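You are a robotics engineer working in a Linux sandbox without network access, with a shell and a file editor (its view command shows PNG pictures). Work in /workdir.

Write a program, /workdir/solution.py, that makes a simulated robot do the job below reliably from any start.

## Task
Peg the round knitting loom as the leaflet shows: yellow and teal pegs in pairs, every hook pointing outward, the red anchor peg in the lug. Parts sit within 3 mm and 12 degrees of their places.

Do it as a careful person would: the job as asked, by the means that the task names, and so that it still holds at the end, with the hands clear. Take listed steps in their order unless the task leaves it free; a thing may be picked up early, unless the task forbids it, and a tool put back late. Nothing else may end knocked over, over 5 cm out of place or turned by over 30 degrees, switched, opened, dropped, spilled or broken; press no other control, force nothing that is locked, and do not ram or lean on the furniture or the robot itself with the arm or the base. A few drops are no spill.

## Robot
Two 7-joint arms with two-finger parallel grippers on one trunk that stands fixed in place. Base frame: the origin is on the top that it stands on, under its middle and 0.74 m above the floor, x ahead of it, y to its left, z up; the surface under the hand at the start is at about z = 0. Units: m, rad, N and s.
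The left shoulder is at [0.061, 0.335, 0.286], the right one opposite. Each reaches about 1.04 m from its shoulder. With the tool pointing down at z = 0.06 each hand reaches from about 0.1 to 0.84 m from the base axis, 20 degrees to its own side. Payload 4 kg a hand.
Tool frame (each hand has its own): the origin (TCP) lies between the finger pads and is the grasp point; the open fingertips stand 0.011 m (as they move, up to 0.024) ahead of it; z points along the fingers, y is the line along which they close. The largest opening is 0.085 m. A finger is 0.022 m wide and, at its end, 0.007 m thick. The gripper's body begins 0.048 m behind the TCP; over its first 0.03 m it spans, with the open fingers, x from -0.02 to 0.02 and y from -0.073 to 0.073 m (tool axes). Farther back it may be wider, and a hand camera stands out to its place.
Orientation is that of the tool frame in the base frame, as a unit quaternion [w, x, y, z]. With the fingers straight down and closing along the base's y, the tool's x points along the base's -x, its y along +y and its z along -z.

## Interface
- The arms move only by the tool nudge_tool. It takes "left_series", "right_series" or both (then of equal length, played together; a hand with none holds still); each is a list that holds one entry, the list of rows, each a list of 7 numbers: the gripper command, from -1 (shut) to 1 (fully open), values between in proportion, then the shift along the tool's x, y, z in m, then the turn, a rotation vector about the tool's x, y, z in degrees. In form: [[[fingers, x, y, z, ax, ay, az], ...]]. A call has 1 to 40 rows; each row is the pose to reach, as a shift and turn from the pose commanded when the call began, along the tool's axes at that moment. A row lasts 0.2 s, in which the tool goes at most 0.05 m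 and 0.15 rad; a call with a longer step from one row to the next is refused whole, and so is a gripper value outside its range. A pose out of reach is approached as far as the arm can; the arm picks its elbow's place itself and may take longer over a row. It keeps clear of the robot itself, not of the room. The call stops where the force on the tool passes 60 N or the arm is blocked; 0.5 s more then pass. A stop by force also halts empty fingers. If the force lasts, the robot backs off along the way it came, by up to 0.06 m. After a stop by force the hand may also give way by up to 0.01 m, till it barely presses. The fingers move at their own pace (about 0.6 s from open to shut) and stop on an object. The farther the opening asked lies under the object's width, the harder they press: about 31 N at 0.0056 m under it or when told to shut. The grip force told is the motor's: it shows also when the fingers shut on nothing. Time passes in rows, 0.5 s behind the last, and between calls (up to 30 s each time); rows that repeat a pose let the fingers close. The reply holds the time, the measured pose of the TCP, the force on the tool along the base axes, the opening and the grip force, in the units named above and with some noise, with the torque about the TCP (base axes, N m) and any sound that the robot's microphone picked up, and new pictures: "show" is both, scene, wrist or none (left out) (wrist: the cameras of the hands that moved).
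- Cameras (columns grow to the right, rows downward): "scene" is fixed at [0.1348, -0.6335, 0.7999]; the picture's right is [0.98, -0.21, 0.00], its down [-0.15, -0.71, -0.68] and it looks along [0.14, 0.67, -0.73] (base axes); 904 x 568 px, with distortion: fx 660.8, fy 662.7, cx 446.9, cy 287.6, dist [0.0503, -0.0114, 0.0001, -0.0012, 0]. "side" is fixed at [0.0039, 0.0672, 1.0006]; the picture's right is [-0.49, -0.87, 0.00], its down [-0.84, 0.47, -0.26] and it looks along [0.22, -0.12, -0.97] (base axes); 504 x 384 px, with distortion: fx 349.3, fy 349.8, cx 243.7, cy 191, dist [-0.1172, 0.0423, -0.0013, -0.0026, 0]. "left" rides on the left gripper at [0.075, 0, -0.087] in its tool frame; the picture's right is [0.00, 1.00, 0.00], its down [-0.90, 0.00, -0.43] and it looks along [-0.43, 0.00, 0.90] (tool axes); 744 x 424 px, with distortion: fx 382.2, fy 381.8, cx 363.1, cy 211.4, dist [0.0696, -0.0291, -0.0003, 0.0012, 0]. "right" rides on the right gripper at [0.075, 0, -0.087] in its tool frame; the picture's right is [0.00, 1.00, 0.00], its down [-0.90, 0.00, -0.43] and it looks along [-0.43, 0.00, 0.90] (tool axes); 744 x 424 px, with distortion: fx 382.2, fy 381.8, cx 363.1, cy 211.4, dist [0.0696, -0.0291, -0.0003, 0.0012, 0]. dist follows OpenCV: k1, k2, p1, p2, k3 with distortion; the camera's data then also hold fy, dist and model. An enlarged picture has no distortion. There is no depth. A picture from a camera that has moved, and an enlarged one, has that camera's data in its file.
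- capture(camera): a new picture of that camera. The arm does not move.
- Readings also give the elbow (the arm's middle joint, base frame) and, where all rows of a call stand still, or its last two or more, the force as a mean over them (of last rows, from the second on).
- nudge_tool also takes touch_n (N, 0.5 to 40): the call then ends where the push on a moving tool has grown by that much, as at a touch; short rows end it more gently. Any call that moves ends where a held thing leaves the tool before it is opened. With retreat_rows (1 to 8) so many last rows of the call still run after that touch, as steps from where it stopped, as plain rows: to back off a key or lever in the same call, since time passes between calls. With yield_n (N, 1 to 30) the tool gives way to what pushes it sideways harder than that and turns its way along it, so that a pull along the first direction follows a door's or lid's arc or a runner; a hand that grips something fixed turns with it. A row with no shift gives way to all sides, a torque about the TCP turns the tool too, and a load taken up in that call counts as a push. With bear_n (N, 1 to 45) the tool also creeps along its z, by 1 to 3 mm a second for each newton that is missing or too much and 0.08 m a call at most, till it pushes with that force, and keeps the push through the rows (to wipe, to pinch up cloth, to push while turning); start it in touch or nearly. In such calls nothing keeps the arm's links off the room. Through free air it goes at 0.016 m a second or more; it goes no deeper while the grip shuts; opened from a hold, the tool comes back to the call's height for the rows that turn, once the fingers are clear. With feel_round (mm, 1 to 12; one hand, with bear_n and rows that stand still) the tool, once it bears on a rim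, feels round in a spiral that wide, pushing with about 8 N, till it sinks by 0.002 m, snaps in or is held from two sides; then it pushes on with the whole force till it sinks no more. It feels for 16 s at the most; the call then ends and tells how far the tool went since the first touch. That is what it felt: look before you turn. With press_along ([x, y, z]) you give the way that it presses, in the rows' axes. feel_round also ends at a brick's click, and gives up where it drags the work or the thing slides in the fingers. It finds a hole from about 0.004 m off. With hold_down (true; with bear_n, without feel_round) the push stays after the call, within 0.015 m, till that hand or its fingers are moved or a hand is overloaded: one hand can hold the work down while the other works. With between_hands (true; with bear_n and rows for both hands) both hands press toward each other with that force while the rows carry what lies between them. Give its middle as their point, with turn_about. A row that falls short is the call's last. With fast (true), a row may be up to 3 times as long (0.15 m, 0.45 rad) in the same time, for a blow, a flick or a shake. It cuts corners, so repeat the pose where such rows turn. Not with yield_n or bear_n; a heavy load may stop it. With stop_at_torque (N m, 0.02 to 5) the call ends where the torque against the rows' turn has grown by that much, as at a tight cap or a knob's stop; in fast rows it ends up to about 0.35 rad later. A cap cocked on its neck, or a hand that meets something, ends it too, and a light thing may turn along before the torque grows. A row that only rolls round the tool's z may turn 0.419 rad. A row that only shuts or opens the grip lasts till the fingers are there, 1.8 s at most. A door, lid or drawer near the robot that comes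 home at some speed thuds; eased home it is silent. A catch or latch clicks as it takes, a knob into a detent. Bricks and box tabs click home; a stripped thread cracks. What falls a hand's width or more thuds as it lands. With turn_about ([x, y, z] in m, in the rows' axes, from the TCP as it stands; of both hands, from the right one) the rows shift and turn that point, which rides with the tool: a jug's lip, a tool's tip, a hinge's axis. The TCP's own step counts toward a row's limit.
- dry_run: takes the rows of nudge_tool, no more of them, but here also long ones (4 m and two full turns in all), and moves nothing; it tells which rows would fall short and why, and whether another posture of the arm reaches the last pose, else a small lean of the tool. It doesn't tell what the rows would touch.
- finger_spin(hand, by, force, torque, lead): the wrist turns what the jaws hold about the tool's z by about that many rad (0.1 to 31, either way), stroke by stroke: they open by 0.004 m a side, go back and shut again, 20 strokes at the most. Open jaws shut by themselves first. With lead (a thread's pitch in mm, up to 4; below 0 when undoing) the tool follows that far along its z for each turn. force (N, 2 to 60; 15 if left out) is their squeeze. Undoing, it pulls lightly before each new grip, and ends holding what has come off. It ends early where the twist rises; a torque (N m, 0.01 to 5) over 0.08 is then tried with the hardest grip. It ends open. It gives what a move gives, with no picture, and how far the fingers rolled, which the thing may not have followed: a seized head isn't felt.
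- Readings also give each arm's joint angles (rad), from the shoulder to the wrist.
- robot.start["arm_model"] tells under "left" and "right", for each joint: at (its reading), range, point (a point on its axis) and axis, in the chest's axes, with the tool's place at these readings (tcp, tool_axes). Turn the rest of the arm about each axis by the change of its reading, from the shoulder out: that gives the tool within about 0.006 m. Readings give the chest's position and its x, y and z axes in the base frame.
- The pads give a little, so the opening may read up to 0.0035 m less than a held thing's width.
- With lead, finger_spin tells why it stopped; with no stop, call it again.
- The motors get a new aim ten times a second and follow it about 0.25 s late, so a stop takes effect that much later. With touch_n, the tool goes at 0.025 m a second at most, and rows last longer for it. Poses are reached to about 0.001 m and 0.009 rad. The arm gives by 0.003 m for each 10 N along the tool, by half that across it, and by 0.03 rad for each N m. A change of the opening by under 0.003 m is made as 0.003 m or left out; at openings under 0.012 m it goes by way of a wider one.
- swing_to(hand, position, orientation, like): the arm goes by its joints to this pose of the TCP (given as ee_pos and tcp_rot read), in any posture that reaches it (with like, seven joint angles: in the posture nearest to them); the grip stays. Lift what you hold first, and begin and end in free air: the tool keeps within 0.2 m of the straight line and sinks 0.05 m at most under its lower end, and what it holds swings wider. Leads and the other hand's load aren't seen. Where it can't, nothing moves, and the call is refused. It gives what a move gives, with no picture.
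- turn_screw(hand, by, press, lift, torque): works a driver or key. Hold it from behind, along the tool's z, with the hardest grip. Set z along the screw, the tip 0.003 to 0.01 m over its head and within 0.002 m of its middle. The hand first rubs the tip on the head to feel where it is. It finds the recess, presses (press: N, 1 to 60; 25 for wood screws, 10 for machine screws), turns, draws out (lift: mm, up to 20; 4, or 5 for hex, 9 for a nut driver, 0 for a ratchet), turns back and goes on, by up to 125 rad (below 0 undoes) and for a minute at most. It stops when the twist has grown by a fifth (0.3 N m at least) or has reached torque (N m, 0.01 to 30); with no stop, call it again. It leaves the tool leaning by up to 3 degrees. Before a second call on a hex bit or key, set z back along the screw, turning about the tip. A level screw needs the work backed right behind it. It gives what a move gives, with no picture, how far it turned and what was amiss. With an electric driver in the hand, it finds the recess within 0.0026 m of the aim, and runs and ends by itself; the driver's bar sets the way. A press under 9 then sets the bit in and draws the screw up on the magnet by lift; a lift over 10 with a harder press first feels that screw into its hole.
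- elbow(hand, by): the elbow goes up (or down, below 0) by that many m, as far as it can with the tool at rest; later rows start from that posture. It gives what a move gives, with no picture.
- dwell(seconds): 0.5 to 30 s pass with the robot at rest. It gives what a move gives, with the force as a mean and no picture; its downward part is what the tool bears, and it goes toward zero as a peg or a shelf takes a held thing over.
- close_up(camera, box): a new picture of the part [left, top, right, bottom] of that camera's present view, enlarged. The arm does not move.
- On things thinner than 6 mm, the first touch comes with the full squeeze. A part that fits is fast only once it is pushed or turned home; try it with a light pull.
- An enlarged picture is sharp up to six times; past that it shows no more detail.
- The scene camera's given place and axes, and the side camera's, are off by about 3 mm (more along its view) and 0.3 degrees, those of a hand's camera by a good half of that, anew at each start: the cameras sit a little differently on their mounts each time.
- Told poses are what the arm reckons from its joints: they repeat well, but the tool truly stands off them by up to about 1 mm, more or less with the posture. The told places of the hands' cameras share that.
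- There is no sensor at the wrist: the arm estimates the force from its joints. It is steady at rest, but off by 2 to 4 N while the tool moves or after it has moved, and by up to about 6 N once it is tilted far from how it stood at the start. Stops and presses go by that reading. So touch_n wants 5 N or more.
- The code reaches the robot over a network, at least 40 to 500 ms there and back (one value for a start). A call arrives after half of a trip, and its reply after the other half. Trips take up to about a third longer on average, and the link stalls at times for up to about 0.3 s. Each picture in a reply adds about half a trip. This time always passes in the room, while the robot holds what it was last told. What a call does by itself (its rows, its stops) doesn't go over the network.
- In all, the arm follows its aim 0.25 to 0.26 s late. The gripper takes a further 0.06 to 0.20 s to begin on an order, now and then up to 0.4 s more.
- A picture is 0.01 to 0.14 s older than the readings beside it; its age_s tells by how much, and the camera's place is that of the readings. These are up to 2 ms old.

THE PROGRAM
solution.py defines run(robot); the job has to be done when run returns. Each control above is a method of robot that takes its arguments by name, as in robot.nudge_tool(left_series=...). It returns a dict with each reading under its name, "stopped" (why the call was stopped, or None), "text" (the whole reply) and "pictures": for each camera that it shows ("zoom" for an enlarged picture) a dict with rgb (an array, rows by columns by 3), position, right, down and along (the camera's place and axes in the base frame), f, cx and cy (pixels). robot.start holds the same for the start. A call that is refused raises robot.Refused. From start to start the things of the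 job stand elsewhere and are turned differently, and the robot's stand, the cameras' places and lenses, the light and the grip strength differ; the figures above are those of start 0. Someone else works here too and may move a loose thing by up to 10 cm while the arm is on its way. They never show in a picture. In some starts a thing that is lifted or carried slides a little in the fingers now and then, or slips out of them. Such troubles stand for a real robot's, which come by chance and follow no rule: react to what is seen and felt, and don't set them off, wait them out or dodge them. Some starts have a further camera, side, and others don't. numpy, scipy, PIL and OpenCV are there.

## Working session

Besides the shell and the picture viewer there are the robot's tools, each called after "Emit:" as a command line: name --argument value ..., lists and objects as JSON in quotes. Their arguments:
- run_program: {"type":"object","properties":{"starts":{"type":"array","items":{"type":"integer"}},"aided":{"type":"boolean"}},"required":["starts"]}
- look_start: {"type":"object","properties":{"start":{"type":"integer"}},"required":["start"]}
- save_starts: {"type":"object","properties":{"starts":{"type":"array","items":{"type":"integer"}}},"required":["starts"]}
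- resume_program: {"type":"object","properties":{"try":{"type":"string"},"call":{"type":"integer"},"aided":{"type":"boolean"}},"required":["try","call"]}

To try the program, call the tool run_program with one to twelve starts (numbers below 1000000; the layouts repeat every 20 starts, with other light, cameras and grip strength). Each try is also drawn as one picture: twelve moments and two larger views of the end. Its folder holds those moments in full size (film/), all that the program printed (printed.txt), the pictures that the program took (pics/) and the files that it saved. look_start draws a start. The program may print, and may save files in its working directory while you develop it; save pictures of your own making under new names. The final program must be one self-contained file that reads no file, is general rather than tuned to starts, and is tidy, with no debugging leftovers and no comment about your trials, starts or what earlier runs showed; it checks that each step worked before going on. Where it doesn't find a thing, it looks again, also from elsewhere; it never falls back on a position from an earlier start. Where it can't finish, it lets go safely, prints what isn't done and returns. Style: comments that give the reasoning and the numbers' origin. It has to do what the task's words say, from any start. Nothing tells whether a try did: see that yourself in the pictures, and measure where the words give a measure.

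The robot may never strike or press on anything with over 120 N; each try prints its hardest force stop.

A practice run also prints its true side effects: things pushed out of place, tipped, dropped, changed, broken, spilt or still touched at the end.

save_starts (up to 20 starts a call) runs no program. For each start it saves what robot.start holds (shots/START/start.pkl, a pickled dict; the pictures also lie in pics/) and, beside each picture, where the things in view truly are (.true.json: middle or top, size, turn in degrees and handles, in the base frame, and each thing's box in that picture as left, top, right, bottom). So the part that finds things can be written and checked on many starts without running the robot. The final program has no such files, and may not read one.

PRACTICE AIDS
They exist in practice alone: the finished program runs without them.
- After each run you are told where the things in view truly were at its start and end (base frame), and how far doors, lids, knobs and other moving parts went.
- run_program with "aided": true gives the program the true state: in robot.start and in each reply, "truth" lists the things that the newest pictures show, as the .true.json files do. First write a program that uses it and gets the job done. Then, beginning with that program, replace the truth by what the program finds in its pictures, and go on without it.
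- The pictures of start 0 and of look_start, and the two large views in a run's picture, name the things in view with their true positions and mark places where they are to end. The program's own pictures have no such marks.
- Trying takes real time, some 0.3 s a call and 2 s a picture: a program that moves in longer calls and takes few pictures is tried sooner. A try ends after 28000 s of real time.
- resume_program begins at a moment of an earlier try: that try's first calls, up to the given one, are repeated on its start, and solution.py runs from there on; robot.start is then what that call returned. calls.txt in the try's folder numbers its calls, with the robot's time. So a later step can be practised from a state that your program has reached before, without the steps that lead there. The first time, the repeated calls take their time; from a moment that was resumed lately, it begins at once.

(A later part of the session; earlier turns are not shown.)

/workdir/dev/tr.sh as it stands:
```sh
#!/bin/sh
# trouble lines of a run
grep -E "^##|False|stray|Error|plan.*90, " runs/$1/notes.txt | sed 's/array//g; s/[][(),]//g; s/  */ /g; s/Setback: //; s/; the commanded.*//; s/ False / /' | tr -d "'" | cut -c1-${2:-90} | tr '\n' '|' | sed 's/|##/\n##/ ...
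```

```bash
cd /workdir; for r in runs/024_*; do echo == $r; sh dev/tr.sh ${r#runs/} 100 | sed 's/np.float64//g; s/|plan [^|]*//g; s/ stray [^ ]* [^ ]* 21\.//g' | grep -v "no swing"; done
```

```text
== runs/024_start22
 440.2 -3.3 30. 0 0.96 3.7s
## injected shift
## a yellow peg is not where it was seen| 440.2 -3.2 29.5 0 0.97 3.6s
## injected ring loss| 440.1 -3.2 29.7 0 0.9 4.1s
## Not done: 2 teal not set.|
== runs/024_start23
 426.2 -47.1 29.7 0 0.95 3.9s
## injected shift
## a yellow peg is not where it was seen| 426. -47.2 30. 0 0.94 3.7s
## injected ring loss| 426.2 -47.3 30.2 0 0.92 4.4s
## Not done: 1 teal not set.|
== runs/024_start26
 353. -77.5 30.2 0 0.94 3.8s
## the right arm fell short of a pose
## While lifting the hand: stopped in row 3 right hand: the held thing left the tool| 262.9 -151. 42. 0 True 0.8 3.7s| 262.8 -151. 42. 0 True 0.78 7.4s
## injected shift
## a yellow peg is not where it was seen| 352.9 -77. 30.2 0 0.97 3.5s
## stopped in row 11 left hand: the held thing left the tool| 316.2 154.5 14.6 89 0.91 4.0s
## injected ring loss| 353.3 -77.1 30.1 1 0.87 4.0s
## injected peg shift
## a teal peg is not where it was seen| 353. -77. 30. 0 0.95 3.7s
## injected drop| 276.9 32.4 26.9 44 0.87 2.8s
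## drag 8.0s right 1. -3. 20. -13. 32. 0. True -68 0 276.9 32.4 26.9| 266.9 47.1 18.1 85 0.89 3.1s
## drag 4.5s right 6. -14. 8. -10. 23. 0. 112 30 266.9 47.1 18.1| 261.1 58.6 16.3 82 0.9 4.0s
## injected drop| 273. 97.3 27.3 54 0.93 4.1s
## stopped in row 9 right hand: the held thing left the tool| 485.3 -143.9 9.6 78 0.83 4.6s
## laid down| 408.2 -226.6 14.7 89 0.97 4.6s
## injected drop| 271.9 40.6 17.6 81 0.83 3.2s
## drag 8.2s right -3. 7. 8. -13. 32. 0. True -68 0 271.9 40.6 17.6| 269.9 49.4 17.2 83 0.81 3.3s
## drag 1.0s right 7. -16. 2. -10. 23. 0. 112 15 269.9 49.4 17.2| 257.2 75.7 16.5 82 0.83 3.4s
## laid down| 396.1 222. 16.2 81 0.96 3.9s
## injected drop| 258.8 89.6 15.5 101 0.54 3.6s| 258.9 88.9 16. 89 0.73 7.2s
## Done: all 13 pegs are seen in their sockets.|
== runs/024_start30
 455.1 2.2 30.4 0 0.93 3.9s
## injected shift
## a yellow peg is not where it was seen| 455.1 2.1 30.6 0 0.91 3.6s
## injected ring loss| 455.1 2.4 30.2 0 0.96 4.0s
## injected peg shift
## a red peg is not where it was seen| 455. 2.5 30.7 0 0.94 4.1s
## injected drop| 277.3 -42.3 26.3 41 0.95 3.4s
## laid down| 447.7 120.9 15.4 81 0.91 3.8s
## injected drop| 285.2 -18.9 25.6 61 0.93 4.1s
## injected drop| 310.7 -52.2 30. 0 0.96 4.6s
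## injected drop| 300.6 -57.7 25.8 60 0.95 4.7s
## Done: all 13 pegs are seen in their sockets.|
```

```bash
cd /workdir && wc -l src/*.py && ls runs | tail -8 && cat runs/024_start22/notes.txt | cut -c1-220 | tail -80
```

```text
  370 src/a_head.py
  357 src/b_vision.py
  194 src/c_hand.py
  668 src/d_job.py
 1589 total
023_start10
023_start11
023_start2
023_start6
024_start22
024_start23
024_start26
024_start30
  ring [-0.8  0.2 -0.2 -0.   0.  -0.2]
  #63 held 1.00 [-0.5  0.1  0.2  0.1  0.2 -0.4] w 12.9 truth-est [ 0.9 -0.2  0.6] tilt 1/0 yaw 0
  push True lag [-0.2 -0.5 -0.4]
  ring [-0.9  0.6  0.2  0.   0.  -0.1]
  seated [ 0.1 -0.2 -0.7  0.2  0.6 -1.1] truth-est [0.2 0.5 0.7] tilt 0/0 yaw 0
plan 0.2s ('left', 'teal', array([311.1, 189.8,  41.8]), 'grip', array([ 0.,  0., 58.]), 25, 180, 'seat', [45]) t=387
  #65 remeasure teal 0.99 [-0.2 -0.2 -0.   0.1 -0.1  1.7] truth-est [0.8 0.  0.2] tilt 0/0 yaw 0
  #66 held 0.97 [ 0.4 -0.2 -0.4 -0.2  0.3 -3.2] w 12.9 truth-est [ 0.6 -1.1  1.4] tilt 0/0 yaw 2
  #67 held 0.98 [-0.1  0.2 -0.1  0.5  0.5  2.5] w 12.9 truth-est [ 0.5 -1.1  1.5] tilt 0/0 yaw 0
  ring [-0.2  0.7 -0.2  0.  -0.  -0.1]
  #68 held 0.98 [-0.8  0.   0.2  0.1  0.6  0.3] w 12.9 truth-est [ 0.4 -0.5  1.2] tilt 1/0 yaw 0
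  push True lag [-0.   0.8 -0.1]
  ring [-0.7  0.9  0.2  0.  -0.  -0.1]
  seated [ 0.7  0.3 -1.6  0.4  1.4  0.7] truth-est [-0.3 -0.8  1.7] tilt 0/1 yaw 0
plan 0.2s ('left', 'teal', array([241., 190.,  42.]), 'grip', array([ 0.,  0., 58.]), 25, 180, 'seat', [15]) t=420
  #70 remeasure teal 0.96 [ 0.1  0.1 -0.1 -0.2  0.1 -1.5] truth-est [1.1 0.2 0. ] tilt 0/0 yaw 0
  #71 held 0.94 [-0.1 -0.1 -1.2 -0.1  0.4 -1.8] w 12.9 truth-est [ 0.  -0.3  0.9] tilt 0/0 yaw 1
  #72 held 0.97 [-0.3  0.2 -0.   0.6  0.5  2.9] w 12.9 truth-est [ 0.6 -0.2  0.9] tilt 1/0 yaw 0
## Setback: injected ring loss
calib right [312.1 -30.2  31.    0. ] [-0.4  0.9  1.7]
calib left [311.3 -29.7  31.   -0.1] [ 0.4  0.2 -5.6]
  #87 remeasure red 0.90 [ 0.  -0.  -0.  -0.1 -0.   2.2] truth-est [-0.1  0.2  0.3] tilt 0/0 yaw 0
  stray [436. -14.  21.] (array([440.1,  -3.2,  29.7]), 0, False, np.float64(0.9)) 4.1s
survey [('y', -45, -45, -135), ('y', 45, -45, -45), ('y', -62, -16, -164), ('y', 16, 62, 77), ('y', -16, 62, 106), ('y', 62, -17, -16), ('t', 46, 46, 46), ('t', 47, 24, -180), ('t', 45, 41, 180), ('t', 0, 175, 180), ('t'
  #90 held 0.84 [ 0.1  0.1 -0.   0.1 -0.5 -0.6] w 12.9 truth-est [ 0.9 -0.2  0.8] tilt 1/0 yaw 0
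  #91 held 0.98 [ 0.1  0.  -0.1  0.   0.1 -0.1] w 12.9 truth-est [ 0.5 -0.3  1.2] tilt 1/0 yaw 0
  ring [-0.6  0.   0.4  0.  -0.  -0. ]
  #92 held 0.99 [-0.6  0.   0.2 -0.   0.2 -0.3] w 12.9 truth-est [-0.2 -0.1  0.9] tilt 1/0 yaw 0
  push True lag [-1.   0.4 -0.1]
  ring [-0.7  0.3  0.4  0.  -0.  -0.1]
  seated [ 0.3  0.2 -0.9  0.3  1.  -0. ] truth-est [ 0.6 -0.3  1. ] tilt 0/1 yaw 0
plan 0.1s ('left', 'teal', array([311.5, 145. ,  41.4]), 'grip', array([ 0.,  0., 58.]), 25, 180, 'seat', [165]) t=563
  #94 remeasure teal 0.99 [ 0.4  0.3  0.2  0.1 -0.1  0.8] truth-est [0.9 0.2 0.5] tilt 0/0 yaw 0
  #95 held 0.83 [-0.2 -0.2  0.4 -0.2 -0.6 -1.9] w 12.9 truth-est [-0.4  0.2  0.6] tilt 0/0 yaw 0
  #96 held 0.97 [ 0.3  0.1 -0.3  0.1  0.3  0.7] w 12.9 truth-est [ 0.1 -0.7  0.1] tilt 0/0 yaw 0
  ring [-0.4 -0.2  0.5  0.  -0.  -0. ]
  #97 held 1.00 [-0.1 -0.1  0.  -0.1  0.  -0.6] w 12.9 truth-est [-0.1  0.2  0.5] tilt 0/0 yaw 0
  push True lag [-0.8  0.1 -0.3]
  ring [-0.8  0.   0.4 -0.  -0.  -0.1]
  seated [ 0.5  0.2 -1.   0.1  0.2 -0.4] truth-est [ 0.7 -0.1  1. ] tilt 0/0 yaw 0
plan 0.1s ('right', 'teal', array([ 241.8, -295.2,   41.8]), 'grip', array([ 0.,  0., 58.]), 25, 180, 'seat', [-75]) t=591
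  #99 remeasure teal 0.96 [ 0.   0.1 -0.1  0.1  0.3  0.2] truth-est [0.5 0.3 0.3] tilt 0/0 yaw 0
  #100 held 0.99 [-0.  -0.1  0.3 -0.3  0.7 -0.2] w 12.9 truth-est [0.4 0.7 0.2] tilt 0/0 yaw 0
  #101 held 1.00 [-0.1  0.  -0.1  0.   0.3  0.3] w 12.9 truth-est [0.  1.3 0.2] tilt 1/0 yaw 0
  ring [ 0.3  0.4  0.3 -0.  -0.   0.1]
  #102 held 1.00 [-0.4 -0.1  0.2 -0.1 -0.  -0.3] w 12.9 truth-est [ 0.   0.6 -0. ] tilt 2/0 yaw 0
  push True lag [-0.1 -0.5 -0. ]
  ring [ 0.1  0.3  0.5 -0.  -0.   0.1]
  seated [ 0.2 -0.4 -1.1 -0.3  1.5 -0.6] truth-est [0.1 0.7 1.2] tilt 0/1 yaw 0
plan 0.2s None t=623
plan 0.0s None t=623
plan 0.0s None t=623
plan 0.1s ('left', 'red', array([440.1,  -3.2,  29.7]), 'grip', array([ 0.,  0., 42.]), 0, 180, 'seat', [180, 180]) t=623
  #104 remeasure red 0.89 [ 0.3  0.8 -0.5  0.5  0.2 -1.5] truth-est [ 0.4 -0.3  0.8] tilt 0/0 yaw 0
  #105 held 0.85 [ 0.8  0.3 -0.8 -0.3  0.3  0.6] w 18.4 truth-est [ 1.  -0.8  1.7] tilt 0/0 yaw 0
  #106 held 0.91 [ 0.  -0.1 -0.3 -0.2  0.2 -1.2] w 18.4 truth-est [ 1.2 -0.2  2.1] tilt 0/0 yaw 1
  ring [ 0.   0.3 -0.1 -0.   0.  -0. ]
  #107 held 0.98 [-0.4 -0.1  0.5 -0.1 -0.1 -1.5] w 18.4 truth-est [ 1.4 -0.1  1.4] tilt 1/0 yaw 2
  push True lag [-0.3  0.6 -1.1]
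  ring [-0.1 -0.   0.2  0.  -0.  -0. ]
  seated [ 0.3 -0.2 -1.9  0.1  0.7 -2.1] truth-est [ 0.9 -0.2  1.9] tilt 0/0 yaw 2
plan 0.2s None t=657
plan 0.0s None t=657
plan 0.0s None t=657
  #109 remeasure yellow 0.92 [-0.1 -0.1 -0.6 -0.   1.2 -0.7] truth-est [ 0.8 -0.6 -0. ] tilt 0/0 yaw 0
  #109 remeasure yellow 0.92 [-0.1 -0.2 -0.1 -0.2 -0.4 -0.4] truth-est [ 0.8 -0.6  0.5] tilt 0/0 yaw 0
  #109 remeasure yellow 0.90 [ 0.3  0.1 -0.9  0.4  0.9  0.1] truth-est [ 0.5 -0.3  0.5] tilt 0/0 yaw 0
  #109 remeasure yellow 0.92 [ 0.1 -0.2 -0.2 -0.3 -0.2  1.3] truth-est [ 0.4 -0.3  0.4] tilt 0/0 yaw -1
  #109 remeasure yellow 0.91 [-0.3  0.1  0.2  0.1 -0.3  1.1] truth-est [ 0.5 -0.1  0.5] tilt 0/0 yaw 0
  #109 remeasure yellow 0.90 [-0.2 -0.1  0.2 -0.3 -0.3 -0.7] truth-est [0.8 0.2 0.4] tilt 0/0 yaw 0
  #109 remeasure teal 0.89 [-1.1 -0.4  1.1 -0.8 -0.6 -0.9] truth-est [0.9 0.1 0.4] tilt 0/0 yaw 0
  #109 remeasure teal 0.94 [-0.5  0.1  0.3  0.  -0.5 -0.3] truth-est [0.3 0.3 0.6] tilt 0/0 yaw 0
  #109 remeasure teal 0.93 [-0.6  0.1  0.3  0.1  0.1  1.8] truth-est [0.4 0.  0.6] tilt 0/0 yaw -1
  #109 remeasure teal 0.90 [-0.2  0.5  0.8  0.4 -1.5  1.7] truth-est [ 0.3 -0.4  0.1] tilt 0/0 yaw -1
  #109 remeasure red 0.89 [-0.3  0.3  1.3  0.2 -0.5  3.4] truth-est [ 0.6 -0.1  0.5] tilt 0/0 yaw -1
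plan 0.2s None t=675
plan 0.0s None t=675
plan 0.0s None t=675
## Not done: 2 teal not set.
cpu 39 elbow y 0.384 joint3 0.53
```

```bash
cd /workdir && cat src/a_head.py
```

```text
"""Peg the round knitting loom: six yellow pegs, six teal pegs, then the red anchor peg.

Everything is found with the two hand cameras. The parts' shapes are known, so a pose is measured
by fitting a shape's outline to the edges in a picture. A peg is taken by its head, measured in
the fingers in the same picture as its socket, and let go only once it is felt and seen to be home.
A peg that has fallen is lifted by its shaft and handed, head first, to the other hand.

Poses are 4 x 4 matrices in the base frame. Lengths are in m unless they are scaled by MM, and
angles are in degrees unless they are joint angles.
"""
import contextlib
import itertools

import cv2
import numpy as np
from numpy.linalg import inv, norm
from scipy import ndimage
from scipy.optimize import linear_sum_assignment
from scipy.spatial import KDTree
from scipy.spatial.transform import Rotation

MM = 1e-3
X, Y, Z = np.eye(3)


class Setback(Exception):
    """A step did not work. The message says what was seen or felt."""


class Refusal(Setback):
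    """The robot turned a move down, so nothing has moved."""


# ---------------------------------------------------------------------------------------- geometry

def pose(rotation=np.eye(3), position=(0, 0, 0)):
    T = np.eye(4)
    T[:3, :3], T[:3, 3] = rotation, position
    return T


def shift(vector):
    return pose(position=vector)


def turn(vector):
    """The pose that turns by a rotation vector."""
    return pose(Rotation.from_rotvec(vector, degrees=True).as_matrix())


def turn_of(T):
    return Rotation.from_matrix(T[:3, :3]).as_rotvec(degrees=True)


def apply(T, points):
    return points @ T[:3, :3].T + T[:3, 3]


def heading(vector):
    return np.degrees(np.arctan2(vector[1], vector[0]))


def tilt(T):
    return np.degrees(np.arccos(np.clip(T[2, 2], -1, 1)))


def upright(position, yaw):
    return shift(position) @ turn(Z * yaw)


def frame(axis, side):
    """The rotation that has its z along `axis` and its x as near to `side` as that allows."""
    axis, across = axis / norm(axis), np.cross(axis, side) / norm(np.cross(axis, side))
    return pose(np.c_[np.cross(across, axis), across, axis])


def pointing_down(azimuth, lean):
    """A tool that points down, with its camera on the side `azimuth` and leaning toward it."""
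    return turn(Z * azimuth) @ turn(Y * lean) @ turn(X * 180)


def ramp(value, low, high):
    return np.clip((value - low) / (high - low), 0, 1)


def circle(radius, count=32):
    angles = np.arange(count) * 2 * np.pi / count
    return radius * np.c_[np.cos(angles), np.sin(angles)]


def rectangle(half_x, half_y):
    return np.array([[1, 1], [-1, 1], [-1, -1], [1, -1]]) * [half_x, half_y]


def layers(*sections):
    """The points of flat sections, each given as (xy, z) in mm."""
    return np.vstack([np.c_[xy, np.full(len(xy), z)] for xy, z in sections]) * MM


# ----------------------------------------------------------------------------------------- the kit
# All sizes were measured on the parts themselves, in enlarged pictures from several sides.

class Hull:
    """A convex piece's outline in a picture: points 0.7 mm apart, and their outward normals there."""

    def __init__(self, view, T, piece):
        uv = view.project(apply(T, piece))
        order = cv2.convexHull(uv.astype(np.float32), returnPoints=False).ravel()
        order = np.r_[order, order[0]]
        sides = np.diff(uv[order], axis=0)
        way = np.r_[0, np.cumsum(norm(sides, axis=1))]
        at = np.arange(0.01, way[-1], 0.7 * MM * view.scale(T))
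        self.outward = sides[:, ::-1] * [1, -1] / norm(sides, axis=1)[:, None]
        self.offsets = (self.outward * uv[order[1:]]).sum(1)
        self.points = np.c_[tuple(np.interp(at, way, column) for column in piece[order].T)]
        self.normals = self.outward[np.searchsorted(way, at) - 1]

    def distance(self, uv):
        """How many pixels these points lie outside the outline; below 0 inside it."""
        return (uv @ self.outward.T - self.offsets).max(1)


class PegShape:
    """A peg as three convex pieces: tenon, shaft and head.

    Its frame lies at the tenon's tip, with z along the shaft and x across the tenon's thin side,
    which is the way that a hook points.
    """
    TENON = 14 * MM

    def __init__(self, *head):
        self.pieces = [layers((rectangle(1.5, 3.2), 0), (rectangle(2.8, 4.5), 1.3),
                              (rectangle(2.8, 4.5), 15)),
                       layers((circle(5.95), 14), (circle(5.95), head[0][1] + 1)),
                       layers(*head)]
        self.top, self.length = layers(head[-1]), head[-1][1] * MM
        self.width = 2 * self.pieces[2][:, 1].max()
        shaft = layers(*[(circle(6, 12), z) for z in np.arange(14, head[0][1], 3)])
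        self.surface = np.vstack([self.pieces[0], shaft, self.pieces[2]])

    def outline(self, view, T, sunk):
        """Points on the peg's visible edges (in its frame), and their outward normals in the picture.

        These are the silhouette and the near border of the top face, which tells the hook's way and
        the peg's slant. A peg that is `sunk` in a socket shows no tenon.
        """
        *hulls, top = (Hull(view, T, piece) for piece in self.pieces[sunk:] + [self.top])
        edges = []
        for hull in hulls:
            uv = view.project(apply(T, hull.points))
            shown = np.all([other.distance(uv) > 1 for other in hulls if other is not hull], axis=0)
            edges.append((hull.points[shown], hull.normals[shown]))
        if apply(inv(T), view.camera[:3, 3])[2] > self.length + 20 * MM:
            inside = hulls[-1].distance(view.project(apply(T, top.points))) < -MM * view.scale(T)
            edges.append((top.points[inside], top.normals[inside]))
        return [np.vstack(part) for part in zip(*edges)]


HOOK = np.array([[11.65, 0.6], [10.95, 1.5], [3.15, 6.45], [1.75, 6.65], [-3.05, 6.2],
                 [-4.5, 5.5], [-7.55, 0.8]])
HOOK = np.vstack([HOOK, HOOK * [1, -1]])
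LOOM_PEG = PegShape((HOOK, 53.2), (HOOK, 57.4), (HOOK * 0.94, 58))
ANCHOR_PEG = PegShape((circle(5.95), 32.9), (circle(9.47), 36.1), (circle(9.47), 40.15),
                      (circle(7.75), 42))

# The leaflet's steps 2, 3 and 4, in their order.
SHAPES = {"yellow": LOOM_PEG, "teal": LOOM_PEG, "red": ANCHOR_PEG}

# The ring's frame lies in the middle of its top face, with the lug on -x. The leaflet's view from
# above shows, anticlockwise from the lug, two yellow pegs and two teal ones, three times over.
# Each place is the pose of a peg that is home, with its hook outward.
SOCKETS = [(("yellow", "teal")[k // 2 % 2],
            turn(Z * (195 + 30 * k)) @ shift([64 * MM, 0, -PegShape.TENON])) for k in range(12)]
SOCKETS.append(("red", turn(Z * 180) @ shift([92 * MM, 0, -PegShape.TENON])))

# Heights over the table: the board's mat, the racks' tops and the ring's top.
MAT, RACK_TOP, RING_TOP = 9 * MM, 27 * MM, 31 * MM
RING_OUTER, RING_INNER = 78, 50
BOARD_END = 410 * MM


class RingShape:
    """The ring's edges: both borders of the chamfers on its two rims and round its sockets."""

    def __init__(self):
        points, downhill = [], []
        for radius, z, sense in ((RING_OUTER - 2, 0, 1), (RING_OUTER, -2, 1),
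                                 (RING_INNER + 2, 0, -1), (RING_INNER, -2, -1)):
            points.append(layers((circle(radius, 120), z)))
            downhill.append(layers((circle(sense / MM, 120), 0)))
        walls = [([s, t], [-s, 0]) for s in (-1, 1) for t in (-0.6, -0.2, 0.2, 0.6)]
        walls += [([t, s], [0, -s]) for s in (-1, 1) for t in (-0.5, 0, 0.5)]
        spots, inward = np.array(walls).transpose(1, 0, 2)
        for (_, socket), (chamfer, z) in itertools.product(SOCKETS, ((1.35, 14), (0, 12.5))):
            points.append(apply(socket, layers((spots * [3.02, 4.7] - inward * chamfer, z))))
            downhill.append(layers((inward / MM, 0)) @ socket[:3, :3].T)
        self.points, self.downhill = np.vstack(points), np.vstack(downhill)

    def outline(self, view, T, sunk):
        """The edge points that can be seen, and the edges' normals in the picture."""
        sight = apply(inv(T), view.camera[:3, 3]) - self.points
        # The chamfers slope at about 45 degrees, so their lower borders hide from flatter views.
        shown = (self.points[:, 2] > -MM) | ((sight * self.downhill).sum(1) > -0.6 * sight[:, 2])
        points, along = self.points[shown], np.cross(Z, self.downhill[shown])
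        side = view.project(apply(T, points + along * MM)) - view.project(apply(T, points))
        return points, side[:, ::-1] * [1, -1] / norm(side, axis=1)[:, None]


RING = RingShape()


def furniture():
    """Points, 3 mm apart, on all that stands still, in the ring's frame: what the hands must miss."""
    def slab(x, y, half_x, half_y):
        xs, ys = (np.linspace(-half, half, int(half / 1.5) + 1) for half in (half_x, half_y))
        return np.array(list(itertools.product(x + xs, y + ys)))

    ring = [circle(radius, 160) for radius in np.linspace(RING_INNER, RING_OUTER, 10)]
    lug, board, holder = slab(-92, 0, 14, 14), slab(45, 0, 160, BOARD_END / MM), slab(70, -175, 13, 18)
    racks = [slab(x, y, 13, 66) for x in (0, -70) for y in (-220, 220)]
    posts = [circle(6.5, 12) + middle for middle in rectangle(43, 74.5)]
    parts = [(board, MAT / MM)]
    for blocks, top in ((ring + [lug], RING_TOP), (racks + posts + [holder], RACK_TOP)):
        parts += itertools.product(blocks, top / MM - np.array([0, 6, 12]))
    # The leaflet leans back on its stand, behind the board.
    across = np.arange(-230, 231, 10)
    parts += [(np.c_[np.full(len(across), 222 + 0.7 * z), across], z) for z in range(0, 275, 10)]
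    return layers(*parts) - Z * RING_TOP


FURNITURE = furniture()
# The robot's own trunk, in the base frame: it keeps a plumb hand 0.1 m from the base axis.
TRUNK = layers(*[(circle(50, 24), z) for z in range(15, 500, 10)])


class Peg:
    """A peg's pose, whether its tenon is sunk in a socket, and the tries made with this grip."""

    def __init__(self, colour, T, sunk=False):
        self.colour, self.shape, self.pose, self.sunk = colour, SHAPES[colour], T, sunk
        self.tries = 0

    @property
    def middle(self):
        return apply(self.pose, Z * self.shape.length / 2)

    @property
    def surface(self):
        return apply(self.pose, self.shape.surface)

    @property
    def hangs(self):
        """Whether a held peg hangs from the fingers by its head, so that it can go in a socket."""
        return self.pose[2, 2] < -0.5 and self.middle[2] > self.shape.length / 2 - 12 * MM


# ---------------------------------------------------------------------------------------- the hand

# The hand camera in the tool frame, as the robot's description gives it.
CAMERA_SLANT = 25.5
MOUNT = shift([0.075, 0, -0.087]) @ turn(Y * -CAMERA_SLANT) @ turn(Z * 90)
FINGERTIP = 24 * MM


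OPEN, SHUT = 85 * MM, 0.0


def finger_boxes(opening):
    """The two fingers as boxes (low corner, high corner) in the tool frame.

    The sizes are from pictures that one hand took of the other. As the fingers open fully, their
    tips draw back by 13 mm, and their slanting links spread to 73 mm a side.
    """
    gap, share = opening / 2 / MM, opening / OPEN
    boxes = [[[-11, gap, -14], [11, gap + 7, 24]],          # pad
             [[-7.5, gap, -14], [7.5, gap + 13.5, 18]],     # the pad's back
             [[-14, gap, -19], [14, gap + 20, -11]]]        # knuckle
    links = [(-19, 0), (-25, 31.5), (-30, 35), (-35, 38.5), (-40, 42), (-45, 46), (-50, 50), (-78, 62)]
    boxes += [[[-14, gap, back], [14, side + (73 - side) * share, front]]
              for (front, _), (back, side) in itertools.pairwise(links)]
    finger = (np.array(boxes) - Z * 13 * share ** 2) * MM
    return np.vstack([finger, np.sort(finger * [1, -1, 1], axis=1)])


def hand_boxes(opening):
    body = [[[-20, -30, -78], [20, 30, -45]],        # palm
            [[-55, -43, -330], [43, 43, -78]],       # housing and wrist
            [[0, -16, -118], [100, 16, -78]],        # camera
            [[0, -48, -165], [80, 48, -135]]]        # the wrist's vision module
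    return np.vstack([finger_boxes(opening), np.array(body) * MM])


def corners(boxes):
    """The eight corners of each box."""
    return boxes[:, list(itertools.product((0, 1), repeat=3)), [0, 1, 2]]


def clearance(tool, opening, points):
    """The room between the hand at this pose and the nearest of the points, up to 10 mm."""
    local, room = apply(inv(tool), points), 10 * MM
    local = local[(np.abs(local[:, 0]) < 0.11) & (np.abs(local[:, 1]) < 0.085)]
    for low, high in hand_boxes(opening):
        near = local[(local[:, 2] > low[2] - room) & (local[:, 2] < high[2] + room)]
        room = np.maximum(low - near, near - high).max(1).min(initial=room)
    return room


def head_grips(shape):
    """(dislike, tool pose in the peg's frame) for the grips on a peg's head, the best ones first.

    The camera is best on the side away from the hook: it then rides over the middle of the ring.
    Leaning toward it lets it see the tenon well, and lets an arm reach close to its own base.
    A hook has to be taken by its flat sides, but the anchor's round head from any side.
    """
    twists = (0, 20, -20, 45, -45, 90) if shape is ANCHOR_PEG else (0,)
    return [(0.01 * rise + 0.003 * (25 - lean) + 0.005 * abs(twist),
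             shift(Z * (shape.length + rise * MM)) @ pointing_down(azimuth + twist, lean))
            for twist, azimuth, rise, lean in
            itertools.product(twists, (180, 0), (0, 5, 10), (25, 12, 0))]


def lying_grips(peg):
    """(dislike, tool pose in the peg's frame) for the grips on a lying peg, the best ones first.

    The fingertips pass the axis by a few mm only, since the mat lies just 6 mm under it. Plumb
    grips on the shaft's lower end are best: they leave the head free for the other hand.
    """
    level = inv(pose(peg.pose[:3, :3])) @ frame(peg.pose[:3, 2], -Z)
    length, grips = peg.shape.length / MM, []
    for along, flip, past, pitch, roll in itertools.product(
            np.arange(10, length - 5, 6), (0, 180), (4.5, 3), range(-50, 51, 10), range(-32, 33, 8)):
        dislike = abs(along - length + 42) / 30 + (pitch ** 2 + roll ** 2) / 2000 + (4.5 - past) / 10
        # Every other slant comes late, so that the first grips differ more from each other.
        dislike += bool(pitch % 20 or roll % 16)
        grips.append((dislike, shift(Z * along * MM) @ level @ turn(Z * roll) @ turn(Y * (90 + pitch))
                      @ turn(Z * flip) @ shift(Z * (past * MM - FINGERTIP))))
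    # From end to end the fingers need no room beside the peg, so they get one from along a wall.
    tips = finger_boxes(peg.shape.length)[0, 1, 2]
    for flip, aside, roll in itertools.product((90, -90), (0, 5, -5), (0, 15, -15)):
        grips.append((1 + abs(aside) / 20 + abs(roll) / 50,
                      shift(Z * peg.shape.length / 2) @ level @ turn(Z * roll) @ turn(Y * 90)
                      @ turn(Z * flip) @ shift([aside * MM, 0, 4 * MM - tips])))
    return sorted(grips, key=lambda grip: grip[0])


def strokes(peg, way, height):
    """(dislike, first pose) for shifting a peg by `way` with the shut fingertips, the best first.

    They go down behind it, to `height` over its axis, and push it. With no height they bear on
    its top and take it along by friction, which is less sure but needs no room behind it.
    """
    surface, tips = peg.surface, corners(finger_boxes(SHUT)).reshape(-1, 3)
    ahead = way / norm(way)
    spots, back = [peg.middle + ahead * k * MM for k in (-3, 8)], Z
    if height is not None:
        spots, back = [peg.middle + Z * height], -ahead
    slants = sorted(itertools.product((0, 15, 30), (0, 12, -12, 24, -24)), key=norm)
    for spot, (lean, roll), azimuth in itertools.product(spots, slants, range(0, 360, 30)):
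        tool = pointing_down(heading(way) + azimuth, lean) @ turn(X * roll)
        points = apply(tool, tips)
        lowest = points[points[:, 2] < points[:, 2].min() + 0.5 * MM].mean(0)
        # The fingertips' lowest part is put into the peg, and drawn back till it is just free.
        for distance in np.arange(4, 50, 1.5) * MM:
            first = shift(spot - lowest + back * distance) @ tool
            if clearance(first, SHUT, surface) > 0:
                # A flat side keeps the peg in front of the fingertips better than a corner does.
                yield (lean + abs(roll) + abs((azimuth + 45) % 90 - 45)) / 100, first
                break
```

```bash
cd /workdir && cat src/d_job.py | sed -n 1,340p
```

```text
# ----------------------------------------------------------------------------------------- the job

# The fingers open 2.5 mm a side round a peg: more than the error of its measured place, and less
# than the 5 mm that they have between two neighbours on the ring.
SLACK = 5 * MM
# How far short of a grip the hand stops for its last look.
STAND_OFF = 35 * MM
# How far over its seat a peg is measured: its tip is then 8 mm over the socket.
HOVER = PegShape.TENON + 8 * MM
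# The hands keep within 0.15 m of the board's ends, since the table may stand against a wall.
ELBOW_ROOM = BOARD_END + 0.15
# Wide views as (x, y toward the hand's side, azimuth toward that side). The first two take in all
# that the hand can reach in front of the robot; the others look behind things, from other sides.
STATIONS = [(0.24, 0.2, 0), (0.42, 0.2, 0), (0.32, 0.0, -60), (0.32, 0.35, 50), (0.32, 0.0, 40),
            (0.18, 0.1, -40), (0.32, 0.35, -60)]


def span(shape, grip):
    """How wide a peg is where the pads pass it, on their way to this grip."""
    x, y, z = apply(inv(grip), shape.surface).T
    return 2 * np.abs(y[(np.abs(x) < 13 * MM) & (z < FINGERTIP + 2 * MM)]).max(initial=6 * MM)


def backed_off(tool, distance=STAND_OFF):
    return tool @ shift(-Z * distance)


def cheapest(options):
    """The option, of those given as (cost, option), that costs least; None if none is possible."""
    cost, option = min(options, key=lambda pair: pair[0], default=(np.inf, None))
    return option if cost < np.inf else None


class Job:
    def __init__(self, robot):
        self.hands = [Hand(robot, name) for name in ("left", "right")]
        self.ring, self.survey_due = None, True
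        self.pegs = []                          # those whose place is known, but for a held one
        self.vacated = []                       # the poses that pegs had in the racks
        self.last_seen = None                   # where a peg that went missing was before
        self.tried = []                         # where loose pegs were gone for since the last was set
        self.lost = dict.fromkeys(SHAPES, 0)    # how many a whole search did not turn up

    # ------------------------------------------------------------------------------ what is known

    def is_home(self, peg, index):
        """Whether a peg sits in this socket, a little better than the 3 mm and 12 degrees asked."""
        colour, socket = SOCKETS[index]
        off = inv(self.ring @ socket) @ peg.pose
        # The anchor is round, so only a loom peg has a way to point.
        angle = tilt(off) if peg.shape is ANCHOR_PEG else norm(turn_of(off))
        return peg.colour == colour and norm(off[:3, 3]) < 2.5 * MM and angle < 10

    def in_ring(self, seat):
        """Whether a socket is the ring's (up to 92 mm from its middle) and not a rack's."""
        return norm(seat[:3, 3] - self.ring[:3, 3]) < 0.12

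    def seated(self, peg):
        return any(self.is_home(peg, index) for index in range(len(SOCKETS)))

    def empty(self, colour):
        return [index for index, (wanted, _) in enumerate(SOCKETS)
                if wanted == colour and not any(self.is_home(peg, index) for peg in self.pegs)]

    def loose(self, colour):
        return [peg for peg in self.pegs if peg.colour == colour and not self.seated(peg)]

    def missing(self, colour):
        held = sum(hand.held.colour == colour for hand in self.hands if hand.held)
        return len(self.empty(colour)) - len(self.loose(colour)) - held

    def follow(self, ring):
        """Note the ring's pose. If it has moved, the pegs that are home went with it."""
        for peg in list(filter(self.seated, self.pegs)):
            peg.pose = ring @ inv(self.ring) @ peg.pose
        self.ring = ring

    def forget(self, peg):
        self.pegs.remove(peg)
        self.last_seen = peg.middle

    def other(self, hand):
        return self.hands[hand is self.hands[0]]

    def obstacles(self, but=None, above=-1):
        """Points on all that stands or lies there, but for one peg, and over a height."""
        furniture = FURNITURE[FURNITURE[:, 2] > above - RING_TOP]
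        return np.vstack([apply(self.ring, furniture), TRUNK]
                         + [peg.surface for peg in self.pegs if peg is not but])

    def crowding(self, tool, opening, but=None):
        """A cost that grows as the hand nears something, and is infinite within half a mm."""
        _, y, z = apply(tool, corners(hand_boxes(opening))).T
        room = min(z.min(), ELBOW_ROOM - np.abs(y - self.ring[1, 3]).max(),
                   clearance(tool, opening, self.obstacles(but, z.min() - 10 * MM)))
        return np.exp(-room / MM) if room > 0.5 * MM else np.inf

    # ------------------------------------------------------------------------------------ looking

    def go(self, hand, goal):
        """Only one hand works over the board at a time."""
        self.other(hand).park()
        hand.travel(goal)

    def look_from(self, hand, target, azimuth, slant, distance, zoom):
        """A view of the target from this side and angle off plumb; None if out of reach."""
        tool = pointing_down(azimuth, slant - CAMERA_SLANT)
        tool = shift(target - apply(tool @ MOUNT, Z * distance)) @ tool
        if hand.strain(tool) > 0.5 or (self.ring is not None and self.crowding(tool, OPEN) > 0.001):
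            return None
        if not hand.held:
            # Wide open, the fingers stand out of the picture's middle.
            hand.open_aloft(OPEN)
        self.go(hand, tool)
        return hand.look(target, zoom)

    def wide_views(self, stations):
        for hand, (x, y, azimuth) in stations:
            target = np.array([x, y * hand.side, MAT])
            view = self.look_from(hand, target, azimuth * hand.side, 15, 0.4, 1)
            if view:
                yield view

    def close_views(self, hand, target, azimuths, slant):
        """Views about 0.2 m high of a place, from those of these sides that the hand gets to."""
        views = (self.look_from(hand, target, azimuth * hand.side, slant, 0.25, 1.3)
                 for azimuth in azimuths)
        return [view for view in views if view]

    def survey(self):
        """Find the ring, set both cameras right by it, and find the pegs."""
        wide = []
        for stations in (STATIONS[:2], STATIONS[2:]):
            wide += self.wide_views(itertools.product(self.hands, stations))
            if any(self.take_stock(middle) for middle in spot_ring(wide)[:2]):
                self.survey_due = False
                if self.missing("red"):
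                    self.search("red", wide)
                return
        raise Setback("the ring was not found")

    def take_stock(self, middle):
        """Measure the ring and the racks' pegs from close by. Returns False if no ring is there."""
        rings, views = [], []
        for hand in self.hands:
            hand.rest_y = middle[1] + hand.side * BOARD_END
        for hand in self.hands[::-1]:
            rings.append(self.calibrate(hand, middle))
            if rings[-1] is None:
                return False
            # A hook's way shows best from its side, so the racks are seen across.
            racks = apply(rings[-1], np.array([-35, 220 * hand.side, 15]) * MM)
            views += self.close_views(hand, racks, (60, -60), 25)
        self.pegs, self.vacated = list(filter(self.seated, self.pegs)), []
        self.follow(shift((rings[1] - rings[0])[:3, 3] / 2) @ rings[0])
        for colour in ("yellow", "teal"):
            self.pegs += spot_racked(views, colour, self.ring)[:self.missing(colour)]
        return True

    def calibrate(self, hand, middle):
        """Correct a camera's place on its hand, and return the ring's pose; None if it isn't seen.

        A camera that sits off its told place sees the ring off by as much, and that error turns
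        with the hand while the ring stays. The ring's known height, weighted tenfold, does the rest.
        """
        views = self.close_views(hand, middle, (-70, 0, 70), 15)
        rings = measure_ring(views, middle, self.pegs) if len(views) > 1 else None
        if rings is None:
            return None
        terms = np.vstack([np.c_[np.eye(3), -view.camera[:3, :3]] for view in views]
                          + [np.r_[10 * Z, 0, 0, 0]])
        seen = np.concatenate([ring[:3, 3] for ring in rings] + [[10 * RING_TOP]])
        answer = np.linalg.lstsq(terms, seen, rcond=None)[0]
        if np.abs(terms @ answer - seen).max() > 2 * MM:
            return None
        hand.mount = hand.mount @ shift(answer[3:])
        return upright(answer[:3], heading(sum(ring[:, 0] for ring in rings)))

    def look_round(self):
        """Wide views of all the board, beginning where a peg was last seen."""
        stations = list(itertools.product(self.hands, STATIONS))
        if self.last_seen is not None:
            x, y, _ = self.last_seen
            stations.sort(key=lambda station: station[0].side * y < 0)
            hand = stations[0][0]
            stations.insert(0, (hand, (x, y * hand.side, 0)))
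        return self.wide_views(stations)

    def search(self, colour, views):
        """Follow up this colour's patches in the views until one proves to be a peg."""
        tried = []
        for view in views:
            for guess in spot_strays(view, colour, self.ring, self.pegs)[:3]:
                # A place gets a second chance, with the other hand, before it counts as no peg.
                before = sum(norm(guess - place) < 0.03 for place in tried)
                if before < 2:
                    tried.append(guess)
                    peg = self.examine(colour, guess, self.hands[int(guess[1] < 0) ^ before])
                    if peg:
                        self.pegs.append(peg)
                        return True
        return False

    def examine(self, colour, guess, hand):
        """The peg at a place, or None. If part of it is hidden, it is also seen from more above."""
        ahead, views, peg, support = heading(guess - hand.pivots[0]), [], None, 0
        for slant, sides in ((35, (-75, 0, 75)), (15, (110, 20, -70))):
            more = (self.look_from(hand, guess, ahead + side, slant, 0.27, 2) for side in sides)
            views += filter(None, more)
            if len(views) > 1:
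                peg, support = measure_stray(views, colour, guess, self.ring, self.pegs)
                if support > 0.8:
                    break
        return peg if support > 0.5 else None

    # ----------------------------------------------------------------------------------- planning

    def seats(self, sockets):
        """The poses of a peg that is home in these sockets. The anchor fits either way round."""
        return [self.ring @ SOCKETS[index][1] @ turn(Z * yaw) for index in sockets
                for yaw in ((0, 180) if SOCKETS[index][0] == "red" else (0,))]

    def rack_seats(self):
        """The poses of a peg in the racks' free sockets."""
        seats = [socket @ turn(Z * yaw) for socket in self.vacated for yaw in (0, 180)]
        return [seat for seat in seats if all(
            norm(peg.surface[:, :2] - seat[:2, 3], axis=1).min() > 12 * MM for peg in self.pegs)]

    def seat_cost(self, hand, seat, grip, opening, but=None):
        tool = seat @ grip
        cost = hand.strain(tool)
        if cost < np.inf:
            cost += hand.strain(raised(tool)) + self.crowding(tool, opening, but)
        return cost

    def pick_cost(self, hand, peg, grip):
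        tool, opening = peg.pose @ grip, span(peg.shape, grip) + SLACK
        # A tool more than 45 degrees off plumb would bring the forearm down among the things.
        cost = self.crowding(tool, opening, peg) if tool[2, 2] < -0.7 else np.inf
        if cost < np.inf:
            cost += hand.strain(tool) + hand.strain(raised(backed_off(tool)))
        if cost < np.inf:
            cost += max(self.crowding(backed_off(tool, part * STAND_OFF), opening, peg)
                        for part in (0.5, 1))
        return cost + hand.crossing(tool)

    def plan_standing(self, pegs):
        """(hand, peg, grip, seats) for one of these standing pegs of one colour; or None.

        All of them are matched to the sockets at once, since the sockets that are hard for one
        arm have to be left to the pegs on the other side.
        """
        shape, sockets = pegs[0].shape, self.empty(pegs[0].colour)
        grips = head_grips(shape)
        # The first three grips nearly always do, and are quick to try.
        for count in (3, len(grips)):
            ways = list(itertools.product(self.hands, grips[:count]))
            picks = np.array([[self.pick_cost(hand, peg, grip) + dislike
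                               for hand, (dislike, grip) in ways] for peg in pegs])
            seats = np.array([[min(self.seat_cost(hand, seat, grip, shape.width + SLACK, pegs[0])
                                   for seat in self.seats([index]))
                               for hand, (_, grip) in ways] for index in sockets])
            costs, plans = picks[:, None] + seats, []
            for i, j in zip(*linear_sum_assignment(np.minimum(costs.min(2), 100))):
                if costs[i, j].min() < np.inf:
                    hand, (_, grip) = ways[costs[i, j].argmin()]
                    plans.append((hand, pegs[i], grip, self.seats([sockets[j]])))
            if plans:
                # The hand that is out goes on, to spare a change of arms.
                return min(plans, key=lambda plan: plan[0].parked)
        return None

    def plan_lifting(self, peg):
        """(hand, peg, grip, no seats) for a peg that can't go straight to its socket; or None.

        A grip that the other hand can take the peg from is best. Failing that any will do, and
        the peg is put down again where there is more room.
        """
        grips, options = head_grips(peg.shape) if tilt(peg.pose) < 12 else lying_grips(peg), []
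        for (dislike, grip), hand in itertools.product(grips, self.hands):
            cost = self.pick_cost(hand, peg, grip) + dislike
            if cost < np.inf:
                options.append((cost, (hand, peg, grip, [])))
            # The grips come best first, so a few dozen possible ones are choice enough.
            if len(options) == 40:
                break
        for _, (hand, _, grip, _) in sorted(options, key=lambda option: option[0])[:12]:
            if self.plan_hand_over(hand, Peg(peg.colour, inv(grip)), peg):
                return hand, peg, grip, []
        return cheapest(options)

    def ways_out(self, peg):
        """The few shifts over the mat that give a peg the most room, the best one first."""
        things, ways = self.obstacles(peg, MAT + MM), []
        axis = apply(peg.pose, np.linspace(0 * Z, peg.shape.length * Z, 12))
        nearest = KDTree(things)
        # The hand widens by 0.6 mm for each mm of height, up to 0.15 m, so tall things count more.
        margins = 0.6 * np.minimum(things[:, 2], 0.15)
        for xy in np.vstack([circle(distance * MM, 16) for distance in (15, 25, 35, 50)]):
            way = np.r_[xy, 0]
            gaps = nearest.query(np.linspace(axis, axis + way, 12))[0].min(1)
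            if gaps.min() > min(gaps[0], 8 * MM) - MM:
                room = (norm((things - peg.middle - way)[:, :2], axis=1) - margins).min()
                ways.append((norm(way) / 20 - room, way))
        return [way for _, way in sorted(ways, key=lambda option: option[0])[:4]]

    def plan_drag(self, peg):
        """(hand, first pose, way, whether on top) for a stroke that gives a peg room; or None."""
        for height, way in itertools.product((-MM, 2.5 * MM, None), self.ways_out(peg)):
            options = []
            for dislike, first in strokes(peg, way, height):
                path = (first, shift(way / 2) @ first, shift(way) @ first, backed_off(first))
                if all(self.crowding(tool, SHUT, peg) < np.inf for tool in path):
                    cost = dislike + self.crowding(first, SHUT, peg)
                    options += [(cost + hand.crossing(first) + sum(map(hand.strain, [*path, raised(first)])),
                                 (hand, first, way, height is None)) for hand in self.hands]
                if len(options) == 40:
                    break
            if cheapest(options):
                return cheapest(options)
        return None

    def plan_hand_over(self, giver, held, but=None):
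        """The giver's pose and the taker's grip for passing a peg on head first; or None."""
        taker, opening = self.other(giver), held.shape.width + SLACK
        body = np.vstack([np.mgrid[tuple(slice(low, high, 10j) for low, high in box.T)]
                          .reshape(3, -1).T for box in hand_boxes(span(held.shape, inv(held.pose)))])
        # The peg is held out in front of the robot, its head slanting up toward the taker.
        shown = [shift([0.36, 0, 0.24]) @ turn(Z * azimuth * taker.side) @ turn(Y * slope)
                 @ inv(frame(held.pose[:3, 2], Z)) @ shift(-held.middle)
                 for azimuth in (90, 60, 120, 30) for slope in (45, 30, 60)]
        shown = [(giver.strain(tool) + self.crowding(tool, OPEN), tool) for tool in shown]
        options = []
        for dislike, grip in head_grips(held.shape):
            taking = held.pose @ grip
            room = min(clearance(backed_off(taking, distance), opening, body)
                       for distance in (0, 0.02, 0.05))
            if room > 2 * MM:
                cost = dislike + np.exp(-room / (3 * MM)) + min(
                    self.seat_cost(taker, seat, grip, opening, but)
```

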